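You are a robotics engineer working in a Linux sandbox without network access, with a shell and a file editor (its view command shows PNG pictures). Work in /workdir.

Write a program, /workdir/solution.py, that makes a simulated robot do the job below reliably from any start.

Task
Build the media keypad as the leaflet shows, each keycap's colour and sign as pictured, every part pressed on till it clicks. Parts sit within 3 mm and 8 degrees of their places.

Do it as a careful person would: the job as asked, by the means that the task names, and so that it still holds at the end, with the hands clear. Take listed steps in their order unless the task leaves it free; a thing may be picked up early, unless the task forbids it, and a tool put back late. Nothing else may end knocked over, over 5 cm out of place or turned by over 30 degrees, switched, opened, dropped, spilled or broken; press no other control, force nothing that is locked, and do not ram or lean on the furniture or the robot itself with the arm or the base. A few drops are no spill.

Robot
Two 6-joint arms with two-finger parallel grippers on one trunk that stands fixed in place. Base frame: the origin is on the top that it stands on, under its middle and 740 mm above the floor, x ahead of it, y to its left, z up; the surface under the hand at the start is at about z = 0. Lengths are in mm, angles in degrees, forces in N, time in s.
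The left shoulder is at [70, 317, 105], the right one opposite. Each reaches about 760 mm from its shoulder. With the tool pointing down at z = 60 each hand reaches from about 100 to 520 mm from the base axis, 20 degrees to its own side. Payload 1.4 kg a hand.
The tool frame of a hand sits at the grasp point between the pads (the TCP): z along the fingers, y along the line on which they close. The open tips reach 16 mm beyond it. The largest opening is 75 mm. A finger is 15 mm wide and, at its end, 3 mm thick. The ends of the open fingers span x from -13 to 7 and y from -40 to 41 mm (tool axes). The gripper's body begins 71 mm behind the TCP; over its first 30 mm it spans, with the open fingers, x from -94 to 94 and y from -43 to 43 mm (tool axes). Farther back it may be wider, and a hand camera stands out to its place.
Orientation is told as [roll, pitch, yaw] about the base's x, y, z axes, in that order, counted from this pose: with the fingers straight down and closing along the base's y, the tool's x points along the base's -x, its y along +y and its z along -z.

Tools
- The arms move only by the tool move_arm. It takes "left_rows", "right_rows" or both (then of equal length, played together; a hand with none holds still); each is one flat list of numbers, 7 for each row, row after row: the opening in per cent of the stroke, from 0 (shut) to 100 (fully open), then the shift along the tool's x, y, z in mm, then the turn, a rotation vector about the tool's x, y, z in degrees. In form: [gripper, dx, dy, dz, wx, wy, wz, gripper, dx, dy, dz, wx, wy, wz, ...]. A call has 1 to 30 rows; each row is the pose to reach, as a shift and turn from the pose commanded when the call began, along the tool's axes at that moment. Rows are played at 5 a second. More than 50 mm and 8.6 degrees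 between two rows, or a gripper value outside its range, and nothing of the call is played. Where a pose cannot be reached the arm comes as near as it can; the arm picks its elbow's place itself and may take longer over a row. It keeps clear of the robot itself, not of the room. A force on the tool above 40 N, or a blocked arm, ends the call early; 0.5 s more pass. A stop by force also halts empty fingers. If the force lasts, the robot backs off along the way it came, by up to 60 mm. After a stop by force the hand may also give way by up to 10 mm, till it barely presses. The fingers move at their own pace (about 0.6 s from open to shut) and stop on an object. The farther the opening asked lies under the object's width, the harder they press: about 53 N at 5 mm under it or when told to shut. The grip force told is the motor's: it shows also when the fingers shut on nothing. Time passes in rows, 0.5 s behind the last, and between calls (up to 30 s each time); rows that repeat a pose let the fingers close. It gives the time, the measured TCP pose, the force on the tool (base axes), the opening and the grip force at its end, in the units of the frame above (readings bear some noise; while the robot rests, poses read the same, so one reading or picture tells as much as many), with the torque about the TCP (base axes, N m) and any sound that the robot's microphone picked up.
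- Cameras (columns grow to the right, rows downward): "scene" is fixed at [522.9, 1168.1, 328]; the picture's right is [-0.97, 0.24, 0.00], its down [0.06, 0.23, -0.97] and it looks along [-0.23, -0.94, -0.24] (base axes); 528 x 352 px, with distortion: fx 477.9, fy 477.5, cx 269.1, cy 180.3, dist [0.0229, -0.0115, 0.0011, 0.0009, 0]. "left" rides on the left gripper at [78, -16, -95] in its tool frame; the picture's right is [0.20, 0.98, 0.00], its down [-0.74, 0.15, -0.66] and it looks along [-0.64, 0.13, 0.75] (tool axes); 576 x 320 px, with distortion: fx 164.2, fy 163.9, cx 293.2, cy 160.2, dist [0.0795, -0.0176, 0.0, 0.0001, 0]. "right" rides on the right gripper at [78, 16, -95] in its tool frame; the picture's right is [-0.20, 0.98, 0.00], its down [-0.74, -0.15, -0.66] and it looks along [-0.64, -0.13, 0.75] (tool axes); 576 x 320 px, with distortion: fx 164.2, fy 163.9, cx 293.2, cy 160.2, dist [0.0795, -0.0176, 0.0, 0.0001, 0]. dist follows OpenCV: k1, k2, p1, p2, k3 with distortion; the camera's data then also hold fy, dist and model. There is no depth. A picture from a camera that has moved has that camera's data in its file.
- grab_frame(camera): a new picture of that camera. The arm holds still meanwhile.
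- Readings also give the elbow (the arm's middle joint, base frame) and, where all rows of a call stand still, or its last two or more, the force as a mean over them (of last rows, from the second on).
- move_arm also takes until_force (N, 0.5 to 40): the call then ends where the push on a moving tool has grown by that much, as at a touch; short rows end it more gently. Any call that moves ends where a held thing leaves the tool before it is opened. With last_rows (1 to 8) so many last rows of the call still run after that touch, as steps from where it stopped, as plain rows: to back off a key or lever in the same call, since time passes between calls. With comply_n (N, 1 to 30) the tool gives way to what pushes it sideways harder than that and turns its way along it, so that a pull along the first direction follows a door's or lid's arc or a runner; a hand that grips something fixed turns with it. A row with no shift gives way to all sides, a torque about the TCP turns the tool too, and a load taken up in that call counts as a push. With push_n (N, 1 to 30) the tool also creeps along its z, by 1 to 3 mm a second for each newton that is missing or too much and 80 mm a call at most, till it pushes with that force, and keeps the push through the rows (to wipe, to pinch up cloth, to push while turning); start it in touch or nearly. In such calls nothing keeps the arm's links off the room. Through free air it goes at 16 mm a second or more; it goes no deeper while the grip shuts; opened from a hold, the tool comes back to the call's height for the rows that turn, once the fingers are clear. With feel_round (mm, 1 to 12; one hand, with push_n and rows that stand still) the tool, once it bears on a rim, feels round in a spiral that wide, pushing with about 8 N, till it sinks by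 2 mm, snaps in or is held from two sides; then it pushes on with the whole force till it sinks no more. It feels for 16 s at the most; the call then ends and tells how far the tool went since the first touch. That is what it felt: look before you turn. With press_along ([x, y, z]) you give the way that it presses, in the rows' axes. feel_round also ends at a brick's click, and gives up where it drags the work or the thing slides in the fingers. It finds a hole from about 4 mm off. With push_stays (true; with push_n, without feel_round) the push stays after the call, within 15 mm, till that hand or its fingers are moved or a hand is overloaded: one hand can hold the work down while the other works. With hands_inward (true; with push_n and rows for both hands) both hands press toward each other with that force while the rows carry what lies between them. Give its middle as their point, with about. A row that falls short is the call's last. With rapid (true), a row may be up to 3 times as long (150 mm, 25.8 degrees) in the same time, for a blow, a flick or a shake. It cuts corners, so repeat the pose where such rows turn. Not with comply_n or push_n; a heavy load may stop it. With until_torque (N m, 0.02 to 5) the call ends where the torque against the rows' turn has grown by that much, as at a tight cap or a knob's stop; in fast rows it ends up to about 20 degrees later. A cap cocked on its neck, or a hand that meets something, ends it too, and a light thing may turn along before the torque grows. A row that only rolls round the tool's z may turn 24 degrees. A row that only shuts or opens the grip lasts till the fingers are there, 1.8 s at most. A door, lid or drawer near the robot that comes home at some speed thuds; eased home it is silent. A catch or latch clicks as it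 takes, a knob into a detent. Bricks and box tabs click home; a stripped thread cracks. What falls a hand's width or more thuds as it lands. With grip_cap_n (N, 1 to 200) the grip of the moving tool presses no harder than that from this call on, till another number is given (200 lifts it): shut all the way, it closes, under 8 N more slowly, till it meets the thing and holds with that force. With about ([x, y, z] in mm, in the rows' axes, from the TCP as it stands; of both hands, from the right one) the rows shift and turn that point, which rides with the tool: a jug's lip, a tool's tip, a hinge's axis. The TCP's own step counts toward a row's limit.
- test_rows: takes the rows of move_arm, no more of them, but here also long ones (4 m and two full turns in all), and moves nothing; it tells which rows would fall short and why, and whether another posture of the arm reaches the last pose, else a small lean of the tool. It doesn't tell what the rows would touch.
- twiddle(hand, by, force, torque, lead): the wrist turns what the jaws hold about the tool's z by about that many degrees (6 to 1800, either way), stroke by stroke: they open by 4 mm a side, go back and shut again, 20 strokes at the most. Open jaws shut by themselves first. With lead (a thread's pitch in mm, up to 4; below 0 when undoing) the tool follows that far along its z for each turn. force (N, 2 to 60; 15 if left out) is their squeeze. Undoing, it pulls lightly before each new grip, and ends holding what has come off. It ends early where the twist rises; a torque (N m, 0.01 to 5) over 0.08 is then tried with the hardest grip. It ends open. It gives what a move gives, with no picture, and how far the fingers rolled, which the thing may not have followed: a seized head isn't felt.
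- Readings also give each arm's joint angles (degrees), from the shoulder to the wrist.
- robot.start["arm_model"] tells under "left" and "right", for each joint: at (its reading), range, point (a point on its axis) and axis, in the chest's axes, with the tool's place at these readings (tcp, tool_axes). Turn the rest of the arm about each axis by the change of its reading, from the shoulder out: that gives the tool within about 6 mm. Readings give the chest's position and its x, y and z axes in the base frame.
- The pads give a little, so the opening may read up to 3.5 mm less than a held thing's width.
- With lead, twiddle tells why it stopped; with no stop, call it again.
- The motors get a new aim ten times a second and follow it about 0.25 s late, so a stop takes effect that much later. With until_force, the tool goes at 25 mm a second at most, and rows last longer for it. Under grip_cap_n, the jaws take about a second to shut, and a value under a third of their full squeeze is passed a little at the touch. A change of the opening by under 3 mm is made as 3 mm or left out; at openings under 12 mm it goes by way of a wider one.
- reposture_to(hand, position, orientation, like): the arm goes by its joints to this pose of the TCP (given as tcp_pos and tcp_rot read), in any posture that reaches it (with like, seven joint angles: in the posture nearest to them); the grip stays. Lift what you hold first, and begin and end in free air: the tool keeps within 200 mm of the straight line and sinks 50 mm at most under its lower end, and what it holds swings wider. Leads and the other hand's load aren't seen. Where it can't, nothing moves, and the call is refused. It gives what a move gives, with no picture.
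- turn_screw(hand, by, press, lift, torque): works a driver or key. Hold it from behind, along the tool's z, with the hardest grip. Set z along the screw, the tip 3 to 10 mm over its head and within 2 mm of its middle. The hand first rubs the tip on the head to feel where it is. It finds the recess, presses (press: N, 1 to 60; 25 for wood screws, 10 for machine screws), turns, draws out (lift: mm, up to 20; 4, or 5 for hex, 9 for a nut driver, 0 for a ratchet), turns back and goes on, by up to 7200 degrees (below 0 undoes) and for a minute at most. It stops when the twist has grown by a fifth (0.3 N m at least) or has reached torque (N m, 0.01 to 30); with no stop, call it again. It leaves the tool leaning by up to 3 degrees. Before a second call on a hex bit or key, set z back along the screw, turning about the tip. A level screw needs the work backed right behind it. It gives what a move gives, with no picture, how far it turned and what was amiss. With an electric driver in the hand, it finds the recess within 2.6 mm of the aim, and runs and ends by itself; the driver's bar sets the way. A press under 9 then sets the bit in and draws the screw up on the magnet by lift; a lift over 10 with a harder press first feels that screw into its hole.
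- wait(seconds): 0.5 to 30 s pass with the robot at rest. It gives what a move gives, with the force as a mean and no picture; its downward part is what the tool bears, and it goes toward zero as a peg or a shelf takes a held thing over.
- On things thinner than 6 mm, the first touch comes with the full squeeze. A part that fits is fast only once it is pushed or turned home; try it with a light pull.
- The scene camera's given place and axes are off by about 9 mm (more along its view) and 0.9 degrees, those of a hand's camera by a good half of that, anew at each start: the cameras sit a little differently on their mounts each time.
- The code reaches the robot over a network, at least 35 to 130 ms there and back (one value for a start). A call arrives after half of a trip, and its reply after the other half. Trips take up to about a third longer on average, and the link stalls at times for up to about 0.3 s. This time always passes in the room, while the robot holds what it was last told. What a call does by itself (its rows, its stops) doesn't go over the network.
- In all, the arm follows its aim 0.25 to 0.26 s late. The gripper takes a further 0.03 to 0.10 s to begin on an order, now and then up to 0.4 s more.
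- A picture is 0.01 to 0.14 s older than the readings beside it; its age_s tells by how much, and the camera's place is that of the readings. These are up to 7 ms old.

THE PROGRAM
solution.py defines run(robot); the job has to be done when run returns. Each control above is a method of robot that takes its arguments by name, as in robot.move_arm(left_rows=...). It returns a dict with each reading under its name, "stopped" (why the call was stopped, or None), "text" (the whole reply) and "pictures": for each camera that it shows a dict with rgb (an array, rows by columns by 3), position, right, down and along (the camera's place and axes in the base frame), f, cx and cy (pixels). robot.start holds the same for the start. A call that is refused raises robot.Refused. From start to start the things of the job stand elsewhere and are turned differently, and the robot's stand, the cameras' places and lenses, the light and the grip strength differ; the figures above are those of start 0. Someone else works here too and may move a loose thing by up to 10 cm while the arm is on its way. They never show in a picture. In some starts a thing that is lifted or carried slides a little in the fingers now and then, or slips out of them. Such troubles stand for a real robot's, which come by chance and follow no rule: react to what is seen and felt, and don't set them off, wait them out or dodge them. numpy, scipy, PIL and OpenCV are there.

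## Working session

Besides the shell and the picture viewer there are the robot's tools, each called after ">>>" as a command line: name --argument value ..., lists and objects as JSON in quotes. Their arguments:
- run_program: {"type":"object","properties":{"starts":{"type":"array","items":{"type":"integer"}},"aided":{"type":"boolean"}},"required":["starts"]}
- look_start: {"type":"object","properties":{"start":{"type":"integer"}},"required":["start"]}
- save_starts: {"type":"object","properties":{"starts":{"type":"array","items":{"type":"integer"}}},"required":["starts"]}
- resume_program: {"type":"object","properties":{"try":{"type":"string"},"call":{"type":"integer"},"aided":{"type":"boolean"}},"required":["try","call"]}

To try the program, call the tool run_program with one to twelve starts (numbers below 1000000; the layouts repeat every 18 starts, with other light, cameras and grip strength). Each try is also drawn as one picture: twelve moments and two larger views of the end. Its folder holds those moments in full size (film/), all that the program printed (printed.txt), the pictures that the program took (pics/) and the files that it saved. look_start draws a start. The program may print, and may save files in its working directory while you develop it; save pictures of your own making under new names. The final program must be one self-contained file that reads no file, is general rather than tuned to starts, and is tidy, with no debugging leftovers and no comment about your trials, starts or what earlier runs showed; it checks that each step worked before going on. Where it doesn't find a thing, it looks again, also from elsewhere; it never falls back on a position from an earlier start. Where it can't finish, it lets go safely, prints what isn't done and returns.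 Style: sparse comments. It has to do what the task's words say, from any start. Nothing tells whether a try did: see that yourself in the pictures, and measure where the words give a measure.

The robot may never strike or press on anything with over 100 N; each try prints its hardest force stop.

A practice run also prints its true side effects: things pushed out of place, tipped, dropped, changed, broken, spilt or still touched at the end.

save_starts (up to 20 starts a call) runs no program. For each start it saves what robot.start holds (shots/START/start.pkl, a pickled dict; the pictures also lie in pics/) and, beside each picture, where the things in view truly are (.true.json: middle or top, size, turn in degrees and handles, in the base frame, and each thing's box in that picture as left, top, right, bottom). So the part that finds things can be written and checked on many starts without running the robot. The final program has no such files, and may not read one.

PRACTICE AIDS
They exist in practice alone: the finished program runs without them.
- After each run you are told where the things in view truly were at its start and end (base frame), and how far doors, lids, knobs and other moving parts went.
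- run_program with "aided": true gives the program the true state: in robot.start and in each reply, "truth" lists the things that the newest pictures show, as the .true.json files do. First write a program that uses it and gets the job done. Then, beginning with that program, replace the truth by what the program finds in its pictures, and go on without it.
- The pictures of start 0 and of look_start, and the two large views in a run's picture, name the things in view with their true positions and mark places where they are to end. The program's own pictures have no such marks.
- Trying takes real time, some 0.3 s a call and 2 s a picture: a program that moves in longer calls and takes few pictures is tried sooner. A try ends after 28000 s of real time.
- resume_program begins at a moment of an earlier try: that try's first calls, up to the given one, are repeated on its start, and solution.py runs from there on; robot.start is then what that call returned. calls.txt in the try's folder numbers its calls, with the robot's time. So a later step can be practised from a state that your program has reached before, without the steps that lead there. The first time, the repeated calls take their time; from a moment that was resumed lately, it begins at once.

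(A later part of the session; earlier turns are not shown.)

>>> run_program --starts '[12]' --aided true

```text
start 12: the program ran to its end; ended at 209 s after 216 calls; force stops 0; side effects: none; picture: runs/011_start12/film.png
truly, at the start (base frame, mm): keypad case middle [390.0, 297.0, 14.0], turned -43.0 degrees; key switch middle [606.0, 482.0, 8.0], turned 6.0 degrees; key switch middle [568.0, 407.0, 8.0], turned -165.0 degrees; key switch middle [513.0, 398.0, 8.0], turned 64.0 degrees; key switch middle [402.0, 468.0, 8.0], turned -146.0 degrees; key switch middle [375.0, 443.0, 8.0], turned -155.0 degrees; key switch middle [516.0, 579.0, 8.0], turned 154.0 degrees; blue keycap middle [156.0, 198.0, 9.0], turned -133.0 degrees; green keycap middle [224.0, 201.0, 9.0], turned -133.0 degrees; red keycap middle [189.0, 233.0, 9.0], turned -133.0 degrees; white keycap middle [192.0, 165.0, 9.0], turned -133.0 degrees; display module middle [449.0, 500.0, 11.0], turned -11.0 degrees; keypad leaflet middle [455.0, 65.0, 133.0], turned -127.0 degrees; switch holder middle [495.0, 467.0, 6.0], turned -135.0 degrees; keycap tray middle [158.0, 164.0, 5.0], turned -133.0 degrees
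truly, at the end (base frame, mm): keypad case middle [389.0, 297.0, 14.0], turned -43.0 degrees; key switch middle [606.0, 482.0, 8.0], turned 6.0 degrees; key switch middle [568.0, 407.0, 8.0], turned -165.0 degrees; key switch middle [513.0, 398.0, 8.0], turned 64.0 degrees; key switch middle [384.0, 529.0, 8.0], turned -146.0 degrees; key switch middle [371.0, 340.0, 19.0], turned 137.0 degrees; key switch middle [516.0, 579.0, 8.0], turned 154.0 degrees; blue keycap middle [157.0, 198.0, 9.0], turned -133.0 degrees; green keycap middle [389.0, 326.0, 22.0], turned -43.0 degrees; purple keycap middle [124.0, 163.0, 9.0], turned -133.0 degrees; yellow keycap middle [159.0, 130.0, 9.0], turned -133.0 degrees; red keycap middle [189.0, 233.0, 9.0], turned -133.0 degrees; white keycap middle [192.0, 165.0, 9.0], turned -133.0 degrees; display module middle [447.0, 501.0, 11.0], turned -13.0 degrees; copper knob middle [108.0, 110.0, 12.0], turned -133.0 degrees; switch holder middle [501.0, 472.0, 6.0], turned -136.0 degrees
pos [387.47 328.47  32.99] F [-2.9, -0.3, 4.3] w 0.0 g 35.9  []
[125] open: pos [389.76 330.24  34.03] F [0.5, 1.0, 1.8] w 24.1 g 0.1  []
seated [ 3.42  0.77 -8.82  1.16 -9.29 -0.02] 16.82492760942433
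 part [-0.44 -0.51  0.01 -0.09  0.13  0.57] 13 free [ 0.06  0.4   1.4  -1.74  2.59 -0.37]
 part [ 0.77  0.84 -0.09 -0.13  0.06  0.32] 16 free [-0.25 -0.64 -0.63 -1.76  0.23  0.39]
[141] grip: pos [224.27 199.81  22.  ] F [0.3, -1.2, 0.3] w 17.0 g 51.8  []
 held [-0.71  0.29  0.15  0.8   2.8  -0.08] 19
--- attempt (3, 0) start [ 3.55  0.05  5.86  0.66 -0.12 -0.36]
[156] down: pos [387.95 326.7   38.88] F [-0.7, -0.4, 0.4] w 17.0 g 50.8  []
      in home [ 2.75 -0.35 -1.08  0.24 -0.08  0.14] case [-0.06  0.44  0.33 -0.02] 17
--- attempt (0, 2) start [-0.22  1.73  5.7  -1.3  -0.07  0.23]
[168] down: pos [388.21 330.9   37.53] F [1.6, 0.0, -0.9] w 17.0 g 51.2  []
      in home [-0.31  2.94 -2.5  -0.13 -0.12  0.46] case [-0.1  -0.64  0.19 -0.24] 11
--- attempt (-2, 0) start [-1.66  0.72  6.51  1.02  0.81 -0.15]
[180] down: pos [384.94 329.9   39.27] F [0.1, -0.2, -0.4] w 17.0 g 51.0  []
      in home [-1.48  0.14 -0.41  0.47 -0.39 -0.26] case [0.14 0.36 0.12 0.08] 10
--- attempt (1.2, 0) start [ 1.38  0.03  5.88 -0.67  0.71  0.25]
[192] down: pos [386.33 327.37  37.71] F [1.7, -0.2, -0.2] w 17.0 g 51.2  []
      in home [ 0.95 -0.98 -2.73 -0.41  0.16  0.3 ] case [-0.01  0.43  0.63 -0.11] 12
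--- attempt (0, 0) start [-0.23 -0.18  6.05  0.24 -0.64 -0.26]
[202] down: pos [388.33 328.21  41.51] F [-0.1, 0.3, 0.5] w 17.0 g 51.0  []
      in home [ 2.21  1.46  1.59  0.45 -0.77  0.23] case [-0.24 -0.73 -0.15 -0.09] 18
[204] push6: pos [388.06 328.21  34.04] F [1.1, -0.5, 5.5] w 17.0 g 50.9  []
      in home [ 1.91  1.23 -5.47  0.37 -0.81  0.27] case [ 0.4   0.05 -0.63 -0.04] 10
[206] push10: pos [388.06 328.7   33.56] F [1.8, -0.7, 9.4] w 17.0 g 51.2  []
      in home [ 1.9   1.27 -5.66  0.72 -0.59  0.18] case [0.02 0.45 0.   0.03] 11
[208] push15: pos [388.13 329.11  33.07] F [1.0, -0.9, 13.5] w 17.0 g 50.6  []
      in home [ 1.87  1.31 -5.75  1.34 -0.45  0.19] case [ 0.08  0.61 -0.27  0.1 ] 10
[210] push22: pos [388.1  329.21  32.49] F [0.9, -2.2, 18.9] w 17.0 g 51.1  []
      in home [ 1.94  1.31 -5.93  1.81 -0.6   0.1 ] case [ 0.12  0.14 -0.47  0.12] 10
[212] relax: pos [387.95 329.2   33.97] F [-2.6, -0.6, 2.4] w 17.0 g 51.4  []
[213] open: pos [388.16 329.08  33.49] F [-0.5, 0.4, 2.7] w 25.8 g 0.0  []
seated [-1.87  1.32  0.59  4.01  3.77  0.87] 22.28924402642609
```

```bash
cd /workdir && ls && ls src dev runs && wc -l src/*.py dev/*.py && head -c 6000 runs/011_start12/printed.txt
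```

```text
dev
pics
runs
shots
solution.py
src
start0
dev:
arm006.pkl
base0.py
cal12.pkl
cal2.pkl
e1.py
e2.py
e3.py
e4.py
e5.py
kin.py
lay.py
layouts.pkl
layouts.py
lib.py
mk.sh
rec.py
scene0.png
scene1.png
scene2.png
show.py
t1.py
t10.py
t11.py
t12.py
t13.py
t14.py
t15.py
t16.py
t17.py
t18.py
t2.py
t3.py
t4.out
t4.py
t5.py
t6.py
t7.py
t8.py
t9.py
v.png
v2.png
view.py
x0.py
x1.py

runs:
002_start1
003_start0
004_start2
006_start0
007_start0
008_start0
009_start0
009_start23
010_start12
010_start2
011_start12

src:
a_geom.py
b_models.py
c_fit.py
d_arm.py
d_view.py
e_hand.py
f_things.py
   83 src/a_geom.py
  132 src/b_models.py
  183 src/c_fit.py
   63 src/d_arm.py
   91 src/d_view.py
  174 src/e_hand.py
   35 src/f_things.py
   28 dev/base0.py
   32 dev/e1.py
   31 dev/e2.py
   40 dev/e3.py
   28 dev/e4.py
   19 dev/e5.py
   34 dev/kin.py
    1 dev/lay.py
   18 dev/layouts.py
   73 dev/lib.py
   13 dev/rec.py
   13 dev/show.py
   20 dev/t1.py
   28 dev/t10.py
   14 dev/t11.py
    8 dev/t12.py
   11 dev/t13.py
   16 dev/t14.py
   21 dev/t15.py
   25 dev/t16.py
    8 dev/t17.py
   24 dev/t18.py
   16 dev/t2.py
   30 dev/t3.py
   29 dev/t4.py
   27 dev/t5.py
   25 dev/t6.py
   36 dev/t7.py
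   18 dev/t8.py
    8 dev/t9.py
   24 dev/view.py
   39 dev/x0.py
   38 dev/x1.py
 1556 total
case [ 0.18 -0.74  0.88 -1.5   0.48 -0.04] mis 6.4 surprise 0.8
case [-1.67  1.11 -2.21  1.12 -0.32  0.04] mis 5.2 surprise 2.8
case [ 0.81 -0.34  1.94 -0.3  -0.65 -0.1 ] mis 8.3 surprise 1.6
skip
holder [ 1.7   4.93  2.04  1.76 -0.54 -0.56] mis 6.8 surprise 5.4
holder [-1.02  0.1   1.45  0.59  0.01  0.15] mis 5.9 surprise 2.9
holder [ 1.52  1.21  0.43  0.26 -0.42  0.16] mis 5.7 surprise 2.2
 part [ 0.13 -0.03  0.07 -0.11  0.23  1.72] 13 free [-1.13 -0.75  1.66 -1.52  3.17  0.18]
 part [-0.84 -0.42  0.01 -0.18  0.52  0.66] 19 free [-0.34 -0.12 -0.55 -2.68  6.13  0.43]
[29] grip: pos [373.26 445.66  28.12] F [1.0, 0.9, 13.1] w 2.7 g 50.6  []
 held [ 1.17  0.01  0.42 -0.6   0.36  0.53] 11
--- attempt (0, 0) start [-0.1   0.29  8.05  1.07  0.2   0.37]
[42] down: pos [372.2  341.97  40.28] F [-1.0, -0.9, 5.9] w 2.7 g 51.0  []
      in home [ 0.04 -0.    3.52  0.75 -0.43 -0.19] case [ 0.18  0.74 -0.16  0.37] 9
[44] push6: pos [372.14 342.48  40.14] F [-0.6, -0.6, 7.0] w 2.7 g 51.0  []
      in home [ 0.07 -0.02  3.41  0.75 -0.47 -0.14] case [-0.03  0.02  0.   -0.05] 9
[46] push10: pos [372.24 342.48  39.84] F [0.2, -2.4, 10.9] w 2.7 g 51.0  []
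      in home [ 0.17 -0.02  3.24  0.69 -0.42 -0.19] case [-0.02  0.08 -0.11  0.05] 9
[48] push15: pos [372.07 342.5   39.64] F [0.5, -1.5, 14.3] w 2.7 g 50.9  []
      in home [ 0.31 -0.08  2.81  0.73 -0.53 -0.15] case [-0.04  0.26 -0.32 -0.02] 9
[50] push22: pos [371.99 342.51  37.96] F [1.4, -1.9, 19.2] w 2.7 g 51.0  []
      in home [ 0.48 -0.26  1.83  1.02 -0.89 -0.07] case [ 0.05  0.13 -0.22 -0.06] 9
[52] relax: pos [371.76 342.39  38.96] F [-1.7, -1.6, 3.9] w 2.7 g 50.8  []
[53] open: pos [375.37 345.09  39.86] F [0.5, 0.1, 1.0] w 23.8 g 0.1  []
seated [-2.39 -0.88  4.13 -2.02  1.84 -2.12] 14.92989683501762
 part [ 1.04  0.06 -0.12  0.1   0.17  4.08] 20 free [  5.64  -5.12 -11.25   5.12   7.11   3.04]
 part [ 2.71 -0.99 -0.04  0.08  0.09  4.23] 15 free [ 3.77 -1.99 -5.54  2.81  1.22  2.11]
[70] grip: pos [419.39 472.75  27.23] F [-2.7, -1.7, 17.1] w 0.0 g 35.3  []
 held [-0.4   0.05 -0.21  0.09 -0.06 -1.2 ] 12
--- attempt (2.6, 0) start [ 3.43  1.82  7.41  1.51 -0.39 -0.01]
[86] down: pos [389.18 327.7   38.34] F [-1.0, 0.1, 0.8] w 0.0 g 35.2  []
      in home [ 1.85  1.36  1.75  0.37  0.03 -0.38] case [0.07 0.39 0.01 0.29] 9
--- attempt (0, 2.6) start [ 0.77  3.18  8.38 -0.32 -0.4  -0.04]
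[98] down: pos [386.66 328.49  35.93] F [0.1, -0.4, 0.9] w 0.0 g 36.0  []
      in home [-0.61 -0.11 -1.   -0.92  0.14 -0.11] case [ 0.06  0.04 -0.14  0.02] 8
--- attempt (-1.8, 0) start [-1.43  0.15  6.79  0.52 -0.04 -0.23]
[108] down: pos [385.7  329.24  38.87] F [-1.1, 0.2, 0.2] w 0.0 g 35.6  []
      in home [-2.07  0.19  2.37  0.12  0.21 -0.27] case [ 0.23  0.35 -0.02  0.22] 8
--- attempt (0, 0) start [ 0.06 -0.02  7.99 -0.07 -0.11  0.24]
[114] down: pos [388.23 328.04  37.29] F [1.2, 0.8, 0.7] w 0.0 g 35.5  []
      in home [ 0.83  0.77  0.96 -0.03 -0.26 -0.39] case [-0.08 -0.19 -0.3   0.01] 9
[116] push6: pos [388.25 328.04  33.01] F [1.0, 0.1, 6.8] w 0.0 g 36.0  []
      in home [ 0.81  0.69 -3.23 -0.05 -0.27 -0.38] case [ 0.29  0.08 -0.13 -0.07] 8
[118] push10: pos [388.25 327.94  32.68] F [1.2, -0.9, 10.5] w 0.0 g 35.9  []
      in home [ 0.8   0.72 -3.26  0.12 -0.22 -0.47] case [-0.04 -0.15 -0.32 -0.  ] 9
[120] push15: pos [388.24 327.98  32.28] F [2.0, -1.2, 13.6] w 0.0 g 36.1  []
      in home [ 0.84  0.73 -3.38  0.23 -0.38 -0.51] case [-0.03  0.09 -0.14  0.08] 9
[122] push22: pos [387.81 328.66  31.5 ] F [0.5, -1.8, 20.5] w 0.0 g 36.0  []
      in home [ 1.    0.81 -3.63  1.15 -0.51 -0.87] case [ 0.08  1.07 -0.44  0.23] 9
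[124] relax: pos [387.47 328.47  32.99] F [-2.9, -0.3, 4.3] w 0.0 g 35.9  []
[125] open: pos [389.76 330.24  34.03] F [0.5, 1.0, 1.8] w 24.1 g 0.1  []
seated [ 3.42  0.77 -8.82  1.16 -9.29 -0.02] 16.82492760942433
 part [-0.44 -0.51  0.01 -0.09  0.13  0.57] 13 free [ 0.06  0.4   1.4  -1.74  2.59 -0.37]
 part [ 0.77  0.84 -0.09 -0.13  0.06  0.32] 16 free [-0.25 -0.64 -0.63 -1.76  0.23  0.39]
[141] grip: pos [224.27 199.81  22.  ] F [0.3, -1.2, 0.3] w 17.0 g 51.8  []
 held [-0.71  0.29  0.15  0.8   2.8  -0.08] 19
--- attempt (3, 0) start [ 3.55  0.05  5.86  0.66 -0.12 -0.36]
[156] down: pos [387.95 326.7   38.88] F [-0.7, -0.4, 0.4] w 17.0 g 50.8  []
      in home [ 2.75 -0.35 -1.08  0.24 -0.08  0.14] case [-0.06  0.44  0.33 -0.02] 17
--- attempt (0, 2) start [-0.22  1.73  5.7  -1.3  -0.07  0.23]
[168] down: pos [388.21 330.9   37.53] F [1.6, 0.0, -0.9] w 17.0 g 51.2  []
      in home [-0.31  2.94 -2.5  -0.13 -0.12  0.46] case [-0.1  -0.64  0.19 -0.24] 11
--- attempt (-2, 0) start [-1.66  0.72  6.51  1.02  0.81 -0.15]
[180] down: pos [384.94 329.9   39.27] F [0.1, -0.2, -0.4] w 17.0 g 51.0  []
      in home [-1.48  0.14 -0.41  0.47 -0.39 -0.26] case [0.14 0.36 0.12 0.08] 10
--- attempt (1.2, 0) start [ 1.38  0.03  5.88 -0.67  0.71  0.25]
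[192] down: pos [386.33 327.37  37.71] F [1.7, -0.2, -0.2] w 17.0 g 51.2  []
      in home [ 0.95 -0.98 -2.73 -0.41  0.16  0.3 ] case [-0.01  0.43  0.63 -0.11] 12
--- attempt (0, 0) start [-0.23 -0.18  6.05  0.24 -0.64 -0.26]
[202] down: pos [388.33 328.21  41.51] F [-0.1, 0.3, 0.5] w 17.0 g 51.0  []
      in home [ 2.21  1.46  1.59  0.45 -0.77  0.23] case [-0.24 -0.73 -0.15 -0.09] 18
[204] push6: pos [388.06 328.21  34.04] F [1.1, -0.5, 5.5] w 17.0 g 50.9  []
      in home [ 1.91  1.23 -5.47  0.37 -0.81  0.27] case [ 0.4   0.05 -0.63 -0.04] 10
[206] push10: pos [388.06 328.7   33.56] F [1.8, -0.7, 9.4] w 17.0 g 51.2  []
      in home [ 1.9   1.27 -5.66  0.72 -0.59  0.18] case [0.02 0.45 0.   0.03] 11
[208] push15: pos [388.13 329.11  33.07] F [1.0, -0.9, 13.5] w 17.0 g 50.6  []
      in home [ 1.87  1.31 -5.75  1.34 -0.45  0.19] case [ 0.08  0.61 -0.27  0.1 ] 10
[210] push22: pos [388.1  329.21  32.49] F [0.9, -2.2, 18.9] w 17.0 g 51.1  []
      in home [ 1.94  1.31 -5.93  1.81 -0.6   0.1 ] case [ 0.12  0.14 -0.47  0.12] 10
[212] relax: pos [387.95 329.2   33.97] F [-2.6, -0.6, 2.4] w 17.0 g 51.4  
```

```bash
cd /workdir && cat src/a_geom.py src/b_models.py
```

```text
import itertools
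import math

import cv2
import numpy as np
from scipy.spatial.transform import Rotation

X, Y, Z = np.eye(3)


def turn(vector):
    """Rotation matrix of a rotation vector in degrees."""
    return cv2.Rodrigues(np.radians(np.asarray(vector, float)))[0]


def turn_vector(R):
    return Rotation.from_matrix(R[:3, :3]).as_rotvec(degrees=True)


def frame(R=None, p=(0, 0, 0)):
    T = np.eye(4)
    if R is not None:
        T[:3, :3] = R
    T[:3, 3] = p
    return T


def shift(x, y, z):
    return frame(None, (x, y, z))


def spin(x, y, z):
    return frame(turn((x, y, z)))


def inverse(T):
    return frame(T[:3, :3].T, -T[:3, :3].T @ T[:3, 3])


def place(T, points):
    return np.asarray(points, float) @ T[:3, :3].T + T[:3, 3]


def nudge(T, step):
    """T moved by step[:3] and turned about its own origin by step[3:], both in the outer frame."""
    return frame(turn(step[3:]) @ T[:3, :3], T[:3, 3] + step[:3])


def offset(A, B):
    """The step that takes B to A."""
    return np.r_[A[:3, 3] - B[:3, 3], turn_vector(A[:3, :3] @ B[:3, :3].T)]


def norm(v):
    return float(np.linalg.norm(v))


def unit(v):
    return np.asarray(v, float) / max(norm(v), 1e-9)


def angle(a, b):
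    return math.degrees(math.acos(np.clip(unit(a) @ unit(b), -1, 1)))


def heading(v):
    return math.degrees(math.atan2(v[1], v[0]))


def wrap(a, period=360):
    return (a + period / 2) % period - period / 2


def swing(a, b):
    """Rotation vector of the shortest turn from direction a to direction b."""
    return unit(np.cross(a, b)) * angle(a, b)


def squared(R):
    u, _, vt = np.linalg.svd(R)
    return u @ vt


PSF, NOISE = 0.6, 20.0
PAINT = {
    "cream": (205, 190, 155), "black": (40, 36, 31), "stem": (165, 35, 28), "glass": (35, 34, 48),
    "stripe": (215, 115, 45), "plug": (150, 135, 105), "copper": (175, 80, 22), "steel": (130, 118, 105),
    "wall": (100, 92, 80), "blue": (45, 80, 140), "green": (45, 130, 62), "purple": (100, 58, 125),
    "yellow": (215, 160, 35), "red": (195, 45, 35), "white": (215, 195, 165), "ink": (45, 40, 35),
    "chalk": (225, 205, 180), "orange": (220, 110, 40),
}


class Piece:
    """A convex solid lofted through rings of points, or one flat ring."""

    def __init__(self, rings, paint, top=None):
        rings = np.asarray(rings, float)
        count, n = rings.shape[:2]
        self.points = rings.reshape(-1, 3)
        faces = [list(range((count - 1) * n, count * n))]
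        faces += [[k * n + i, k * n + (i + 1) % n, k * n + n + (i + 1) % n, k * n + n + i]
                  for k in range(count - 1) for i in range(n)]
        if count > 1:
            faces.append(list(range(n - 1, -1, -1)))
        self.edges = np.array([(a, b) for face in faces for a, b in zip(face, face[1:] + face[:1])])
        self.owner = np.repeat(np.arange(len(faces)), [len(face) for face in faces])
        self.paints = [top or paint] + [paint] * (len(faces) - 1)
        self.settle()

    def settle(self):
        self.normals = np.zeros((len(self.paints), 3))
        np.add.at(self.normals, self.owner, np.cross(*self.points[self.edges.T]))
        self.normals /= np.linalg.norm(self.normals, axis=1, keepdims=True)
        first = self.edges[np.searchsorted(self.owner, np.arange(len(self.paints))), 0]
        self.levels = (self.normals * self.points[first]).sum(1)
        self.low, self.high = self.points.min(0), self.points.max(0)
        self.regions = [(name, tuple(np.round(normal * 2))) if name in PAINT else (name, None)
                        for name, normal in zip(self.paints, self.normals)]

    def moved(self, T):
        other = object.__new__(Piece)
        other.points, other.edges, other.owner, other.paints = place(T, self.points), self.edges, self.owner, self.paints
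        other.settle()
        return other

    def distance(self, eye):
        gap = np.maximum(np.maximum(self.low - eye, eye - self.high), 0)
        return round(gap[2], 3), gap[0] ** 2 + gap[1] ** 2


class Model:
    def __init__(self, pieces, loose=False):
        self.pieces, self.loose = pieces, loose
        self.corners = np.vstack([p.points for p in pieces if p.paints[0] != "mask"])
        self.radius = float(np.linalg.norm(self.corners, axis=1).max())


def oblong(z, w, d=None, at=(0, 0)):
    d = w if d is None else d
    return [(at[0] + a * w / 2, at[1] + b * d / 2, z) for a, b in ((1, 1), (-1, 1), (-1, -1), (1, -1))]


def circle(z, width, at=(0, 0), n=12):
    turns = np.arange(n) * 2 * math.pi / n
    return [(at[0] + width / 2 * math.cos(a), at[1] + width / 2 * math.sin(a), z) for a in turns]


CASE_HEIGHT, HOLDER_HEIGHT, TRAY_FLOOR = 16.0, 12.0, 4.0
HOLES = [(-23 + 19 * i, y) for y in (19.05, -19.05) for i in (-1, 0, 1)]
SLOT, SHAFT = (38.0, 25.0), (38.0, -19.5)
SOCKETS = [(-25.5 + 48 * i, y) for y in (24, -24) for i in (-1, 0, 1)]
SIGNS = {"blue": (180, "skip"), "green": (0, "plain"), "purple": (0, "skip"),
         "yellow": (-90, "plain"), "red": (90, "eject"), "white": (90, "plain")}


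def switch_model():
    return Model([Piece([oblong(-6.2, 10.5), oblong(-4.4, 13.5), oblong(0, 13.5)], "black"),
                  Piece([oblong(0, 15.6), oblong(2.8, 15.6), oblong(6.4, 12.5)], "cream"),
                  Piece([oblong(6.4, 6.4), oblong(6.67, 6.4)], "stem"),
                  Piece([oblong(6.67, 4.1, 1.24), oblong(10, 4.1, 1.24)], "stem"),
                  Piece([oblong(6.67, 1.24, 4.1), oblong(10, 1.24, 4.1)], "stem")], loose=True)


def cap_model(colour):
    direction, sign = SIGNS[colour]
    width, length, at, bar = {"plain": (7.7, 6.0, 0, None), "skip": (7.05, 4.4, -0.37, (1.65, 3.0)),
                              "eject": (7.5, 4.7, 1.87, (1.84, -2.34))}[sign]
    rings = [[(at + length / 2, 0, 0), (at - length / 2, width / 2, 0), (at - length / 2, -width / 2, 0)]]
    rings += [oblong(0, bar[0], width, (bar[1], 0))] if bar else []
    ink = "ink" if colour in ("white", "yellow") else "chalk"
    marks = [Piece([place(shift(0, 0, 9.92) @ spin(0, 0, direction), ring)], ink) for ring in rings]
    return Model([Piece([oblong(0, 18), oblong(4.4, 18), oblong(9.9, 15.05)], colour)] + marks)


def display_model():
    return Model([Piece([oblong(0, 34, 20), oblong(9.8, 34, 20), oblong(10.4, 32.8, 18.8)], "black"),
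                  Piece([oblong(10.42, 28.5, 11.7, (0, 2.5))], "glass"),
                  Piece([oblong(10.4, 28, 2.1, (0, -7)), oblong(10.8, 28, 2.1, (0, -7))], "stripe"),
                  Piece([oblong(z, 10.8 - less, 2.4 - less, (0, 4.9)) for z, less in ((-6.6, 0.8), (-5.1, 0), (0, 0))],
                        "plug")], loose=True)


def knob_model():
    return Model([Piece([circle(0, 22, n=16), circle(13.3, 22, n=16), circle(14.8, 19.6, n=16)], "copper")])


def case_model(extra=()):
    """The plate's openings only: its glossy rim shows no steady edge."""
    pieces = [Piece([oblong(-1, 140, 100)], "mask"), Piece([oblong(-0.5, 116, 66, (0, 3))], "plate"),
              Piece([oblong(0.01, 11.2, 2.8, SLOT)], "black"),
              Piece([circle(0, 13, SHAFT), circle(14, 9, SHAFT)], "mask")]
    return Model(pieces + [Piece([oblong(0.01, 13.5, at=at)], "hole") for at in HOLES] + list(extra))


def holder_model():
    pieces = [Piece([oblong(-14, 212, 108), oblong(-6, 204, 100)], "mask"),
              Piece([oblong(-6, 204, 100), oblong(0, 204, 100)], "side", top="top"),
              Piece([oblong(0.01, 11.2, 2.8, (72, 5.1))], "black")]
    return Model(pieces + [Piece([oblong(0.01, 14, at=at)], "hole") for at in SOCKETS])


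def finger_pieces(width, paint="finger", more=0.0):
    """Both fingers in the hand's frame, as wedges from the root to the tip."""
    sections = [(-52, -64, 8, 3.3, 24.9, 3.8), (-25, -41.2, 8.45, 1.36, 12.8, 2.26),
                (-5, -22, 6.9, 0.26, 6.9, 0.34), (16 + more, -4.2, 7.9, 0, 2.77, 0)]
    pieces = []
    for side in (1, -1):
        rings = [[(x, side * (width / 2 + y), z) for x, y in (
            (front + more, outer + more), (back - more, rear + 1 + more), (back - more, rear - more),
            (front + more, inner - more))][::side] for z, back, front, inner, outer, rear in sections]
        pieces += [Piece(pair, paint) for pair in zip(rings, rings[1:])]
    return pieces + [Piece([oblong(-90, 20, 130 + width, (10, 0)), oblong(-50, 20, 130 + width, (10, 0))], "mask")]
```

```bash
cd /workdir && cat src/c_fit.py src/d_arm.py
```

```text
def blur(image, sigma):
    return cv2.GaussianBlur(image, (0, 0), sigma, borderType=cv2.BORDER_REPLICATE)


def local_colour(rgb, weight, sigma):
    """The colours of the weighted pixels, spread smoothly over the whole patch."""
    both = np.dstack([rgb * weight[..., None], weight])
    h, w = weight.shape
    wide = blur(cv2.resize(both, (w // 3 + 1, h // 3 + 1), interpolation=cv2.INTER_AREA), sigma)
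    mix = blur(both, sigma) + 0.02 * cv2.resize(wide, (w, h)) + 1e-4 * both.mean((0, 1))
    return mix[..., :3] / (mix[..., 3:] + 1e-12)


class Lens:
    def __init__(self, picture):
        self.f, self.centre = picture["f"], np.array([picture["cx"], picture["cy"]])
        self.focal = np.array([picture["f"], picture.get("fy", picture["f"])])
        self.dist = np.asarray(picture.get("dist", np.zeros(5)), float)
        self.shape = picture["rgb"].shape[:2]
        pixels = np.dstack(np.meshgrid(np.arange(self.shape[1]), np.arange(self.shape[0])))
        goal = (pixels - self.centre) / self.focal
        xy = goal.copy()
        for _ in range(25):
            xy += goal - self.distort(xy)
        self.rays = np.dstack([xy, np.ones(self.shape)]).astype(np.float32)
        self.reach = 1.1 * float(np.linalg.norm(xy, axis=2).max())

    def distort(self, xy):
        k1, k2, p1, p2, k3 = self.dist
        x, y = xy[..., 0], xy[..., 1]
        r = x * x + y * y
        gain = 1 + r * (k1 + r * (k2 + r * k3))
        return np.stack([x * gain + 2 * p1 * x * y + p2 * (r + 2 * x * x),
                         y * gain + 2 * p2 * x * y + p1 * (r + 2 * y * y)], -1)

    def project(self, points):
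        xy = points[..., :2] / np.maximum(points[..., 2:], 1.0)
        beyond = np.maximum(np.linalg.norm(xy, axis=-1, keepdims=True) / self.reach, 1)
        return self.distort(xy / beyond) * beyond * self.focal + self.centre


class Patch:
    """The part of a picture in which a model is compared with what is seen."""

    def __init__(self, view, model, pose, margin, scale=1):
        self.view, self.model, self.scale = view, model, scale
        uv = view.pixels(place(pose, model.corners))
        size = np.array(view.lens.shape[::-1])
        self.origin = np.clip(np.floor(uv.min(0)) - margin, 0, size - 8 * scale).astype(int)
        end = np.clip(np.ceil(uv.max(0)) + margin, self.origin + 8 * scale, size).astype(int)
        self.size = (end - self.origin) // scale
        self.rgb, self.rays = self.cut(view.rgb), self.cut(view.lens.rays)
        self.valid = self.cut(view.valid) > 0.99
        self.ground = self.cut(view.ground) > 0.99 if model.loose else self.valid
        self.sigma = math.hypot(PSF / scale, 0.5) if scale > 1 else PSF
        if scale > 1:
            self.rgb = blur(self.rgb, 0.5)

    def cut(self, image):
        (x, y), (w, h), k = self.origin, self.size, self.scale
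        part = np.ascontiguousarray(image[y:y + h * k, x:x + w * k], np.float32)
        return cv2.resize(part, (int(w), int(h)), interpolation=cv2.INTER_AREA) if k > 1 else part

    def draw(self, pose):
        """Each region's share of each pixel, and the inverse depth."""
        model, lens = self.model, self.view.lens
        T = inverse(self.view.pose) @ pose
        eye = inverse(T)[:3, 3]
        clear = np.ones(self.size[::-1], np.float32)
        depth = np.zeros_like(clear)
        shares = {}
        for piece in sorted(model.pieces, key=lambda p: p.distance(eye)):
            gaps = piece.normals @ eye - piece.levels
            front = np.flatnonzero(gaps > 0.05)
            points = place(T, piece.points)
            uv = (lens.project(points) - self.origin + 0.5) / self.scale - 0.5
            x0, y0 = np.maximum(np.floor(uv.min(0)).astype(int) - 2, 0)
            x1, y1 = np.minimum(np.ceil(uv.max(0)).astype(int) + 3, self.size)
            if x1 <= x0 or y1 <= y0 or not len(front) or points[:, 2].max() < 5:
                continue
            box = np.s_[y0:y1, x0:x1]
            rays = self.rays[box].reshape(-1, 3).T
            edges = np.flatnonzero(gaps[piece.owner] > 0.05)
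            planes = np.cross(points[piece.edges[edges, 1]], points[piece.edges[edges, 0]])
            planes *= lens.f / self.scale / (np.linalg.norm(planes[:, :2], axis=1, keepdims=True) + 1e-9)
            outside = np.clip(0.5 - planes.astype(np.float32) @ rays, 0, 1)
            cover = np.maximum(1 - (piece.owner[edges] == front[:, None]).astype(np.float32) @ outside, 0)
            total = cover.sum(0)
            cover *= clear[box].ravel() / np.maximum(total, 1)
            slopes = (-(piece.normals[front] @ T[:3, :3].T) / gaps[front, None]).astype(np.float32)
            near, far = 1 / np.maximum([points[:, 2].min(), points[:, 2].max()], 20)
            depth[box] += (np.clip(slopes @ rays, far, near) * cover).sum(0).reshape(y1 - y0, -1)
            clear[box] *= 1 - np.minimum(total, 1).reshape(y1 - y0, -1)
            for face, part in zip(front, cover):
                region = piece.regions[face]
                if region not in shares:
                    shares[region] = np.zeros_like(clear)
                shares[region][box] += part.reshape(y1 - y0, -1)
        return shares, clear, depth

    def compare(self, pose):
        """The misfit of each pixel, its weight, the synthetic picture and the inverse depth."""
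        shares, clear, depth = self.draw(pose)
        clear = blur(clear, self.sigma)
        shares = {region: blur(share, self.sigma) for region, share in shares.items()}
        weight = self.valid.astype(np.float32)
        for region in [r for r in shares if r[0] == "mask"]:
            weight *= shares.pop(region) < 0.03
        drawn = clear[..., None] * local_colour(self.rgb, weight * self.ground * (clear > 0.93), 2.0)
        for region in [r for r in shares if r[1] is None]:
            share = shares.pop(region)
            drawn += share[..., None] * local_colour(self.rgb, weight * (share > 0.9), 1.5)
        strain, self.colours = 0.0, {}
        inside = (clear < 0.99) & (weight > 0)
        if shares and inside.any():
            names = list(shares)
            stack = np.stack([shares[name] for name in names], -1)
            colours, strain = paint(names, stack[inside], (self.rgb - drawn)[inside], self.view.light, self.scale)
            drawn += stack @ colours
            self.colours = dict(zip(names, colours))
        self.inside, self.strain = inside, strain
        return self.rgb - drawn, weight, drawn, blur(depth, 1.5) / (blur(1 - clear, 1.3) + 1e-6), clear

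    def equations(self, pose, soft):
        misfit, weight, drawn, depth, clear = self.compare(pose)
        error = (misfit ** 2).sum(2) / soft ** 2
        self.cost = float((weight * np.log1p(np.minimum(error, 8))).sum() + self.strain / soft ** 2)
        self.area = float(self.inside.sum())
        self.misfit = math.sqrt(float(np.minimum(error, 8)[self.inside].sum()) / max(self.area, 1)) * soft
        gu, gv = (cv2.Sobel(drawn, cv2.CV_32F, a, 1 - a, ksize=1, scale=0.5) for a in (1, 0))
        use = (clear < 0.98) & (weight > 0) & ((gu ** 2 + gv ** 2).sum(2) > 4)
        rays, near = self.rays[use], np.clip(depth[use], 1e-3, 0.05)[:, None]
        R, p = self.view.pose[:3, :3], self.view.pose[:3, 3]
        arm = (rays / near) @ R.T + p - pose[:3, 3]
        rates = []
        for axis in (0, 1):
            pull = (R[:, axis] - rays[:, axis:axis + 1] * R[:, 2]) * near * self.view.lens.f / self.scale
            rates.append(np.hstack([pull, np.radians(np.cross(arm, pull))]))
        J = -(gu[use][..., None] * rates[0][:, None] + gv[use][..., None] * rates[1][:, None])
        w = (1 / (1 + error[use]) / NOISE ** 2)[:, None, None]
        J, weighted = J.reshape(-1, 6), (J * w).reshape(-1, 6)
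        return weighted.T @ J, weighted.T @ misfit[use].ravel()


def paint(regions, shares, seen, light, scale):
    """Face colours that explain the pixels best while staying near their materials' colours."""
    n = len(regions)
    base = np.array([PAINT[name] for name, _ in regions], float) * light
    same = np.array([[a[0] == b[0] for b in regions] for a in regions], float)
    shade = np.einsum("ia,jb->iajb", base, base) * (0.35 ** 2 * same + 0.25 ** 2 * np.eye(n))[:, None, :, None]
    tint = 0.1 * np.linalg.norm(base, axis=1) / 2 + 6
    spread = shade.reshape(3 * n, 3 * n) + np.kron(np.outer(tint, tint) * (same + 0.3 * np.eye(n)), np.eye(3))
    stiffness = np.linalg.inv(spread) * (2 * NOISE / scale) ** 2
    gram = (shares.T @ shares).astype(float)
    change = np.linalg.solve(np.kron(gram, np.eye(3)) + stiffness, (shares.T @ seen - gram @ base).ravel())
    return (base + change.reshape(n, 3)).astype(np.float32), float(change @ stiffness @ change)


class Fit:
    """The pose of a model that matches one or more views best, near a guess."""

    def __init__(self, model, views, guess, slack=(20, 20), plan=((2, 4), (1, 8)), prior=None, around=None):
        self.pose = guess
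        prior = guess if prior is None else prior
        slack = np.repeat(slack, 3) if len(slack) == 2 else np.asarray(slack)
        stiffness = np.diag(1.0 / slack ** 2) if slack.ndim == 1 else slack
        for scale, rounds in plan:
            patches = [Patch(v, model, self.pose if around is None else around, 5 + 4 * scale, scale) for v in views]
            for left in range(rounds, -1, -1):
                parts = [patch.equations(self.pose, 50 if scale > 1 else 30) for patch in patches]
                self.information = sum(part[0] for part in parts)
                pull = sum(part[1] for part in parts) + stiffness @ offset(prior, self.pose)
                step = np.linalg.solve(self.information + stiffness + 0.03 * np.eye(6), pull)
                if not left or max(norm(step[:3]), norm(step[3:]) * model.radius / 57) < 0.03 * scale ** 2:
                    break
                self.pose = nudge(self.pose, step * min(1.3, 4 * scale / norm(step[:3]), 12 / norm(step[3:])))
        self.patches = patches
        self.cost = sum(patch.cost for patch in patches)
        self.area = sum(patch.area for patch in patches)
        self.misfit = max(patch.misfit for patch in patches)
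        self.doubt = np.sqrt(np.diag(np.linalg.inv(self.information + 1e-4 * np.eye(6))))


class Arm:
    """Kinematics of the left arm, from the robot's own description."""

    JOINTS = [0, 1, 3, 4, 5, 6]

    def __init__(self, start):
        model, chest = start["arm_model"]["left"], np.array(start["chest position"])
        self.rest, self.limits, self.points, self.axes = (
            np.array(model[key], float)[self.JOINTS] for key in ("at", "range", "point", "axis"))
        self.points += chest
        self.axes /= np.linalg.norm(self.axes, axis=1, keepdims=True)
        self.tool = frame(squared(np.array(model["tool_axes"]).T), model["tcp"] + chest)
        self.root = self.points[0] * (1, 1, 0)
        gap = self.points[4] - self.points[5]
        self.wrist = place(inverse(self.tool), self.points[5] + self.axes[5] * (gap @ self.axes[5]))

    def chain(self, q):
        """The tool's pose, and a point and the direction of each joint's axis."""
        R, t = np.eye(3), np.zeros(3)
        points, axes = np.empty((6, 3)), np.empty((6, 3))
        for i, step in enumerate(self.axes * (q - self.rest)[:, None]):
            points[i], axes[i] = R @ self.points[i] + t, R @ self.axes[i]
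            R = R @ turn(step)
            t = points[i] - R @ self.points[i]
        return frame(R, t) @ self.tool, points, axes

    def pose(self, q):
        return self.chain(q)[0]

    def rates(self, q, point=None):
        """The tool's pose, and how a point on it shifts and turns for a degree of each joint."""
        T, points, axes = self.chain(q)
        return T, np.vstack([np.radians(np.cross(axes, (T[:3, 3] if point is None else point) - points)).T, axes.T])

    def solve(self, T, near=None):
        """Joint angles for a pose, or None if it lies beyond the arm's length."""
        if near is None:
            swung = heading(place(T, self.wrist) - self.root) - heading(place(self.tool, self.wrist) - self.root)
            near = np.array([self.rest[0] + wrap(swung) * self.axes[0, 2], 35, 120, 50, 90, 0])
            near[5] = turn_vector(T[:3, :3] @ self.pose(near)[:3, :3].T) @ self.chain(near)[2][5]
        q = np.array(near, float)
        for _ in range(25):
            now, J = self.rates(q)
            error = offset(T, now)
            if norm(error) < 0.01:
                q[5] = wrap(q[5])
                return q
            step = np.linalg.solve(J.T @ J + 1e-4 * np.eye(6), J.T @ error)
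            q += step * min(1, 25 / np.abs(step).max())
        return None

    def room(self, q):
        """Degrees left to the nearest joint limit."""
        return -99 if q is None else float(np.minimum(q - self.limits[:, 0], self.limits[:, 1] - q).min())

    def weight(self, q):
        """Gravity's torque at each joint."""
        T, p, axes = self.chain(q)
        centres = np.array([(p[1] + p[2]) / 2, (p[2] + p[3]) / 2, p[3], p[5], place(T, (-44, 0, -95))])
        loads = np.triu(np.ones((6, 5)), -1) * [1.4, 1.0, 0.5, 0.4, 0.7] * 9.81e-3
        return (np.cross(loads @ centres - loads.sum(1)[:, None] * p, -Z) * axes).sum(1)
```

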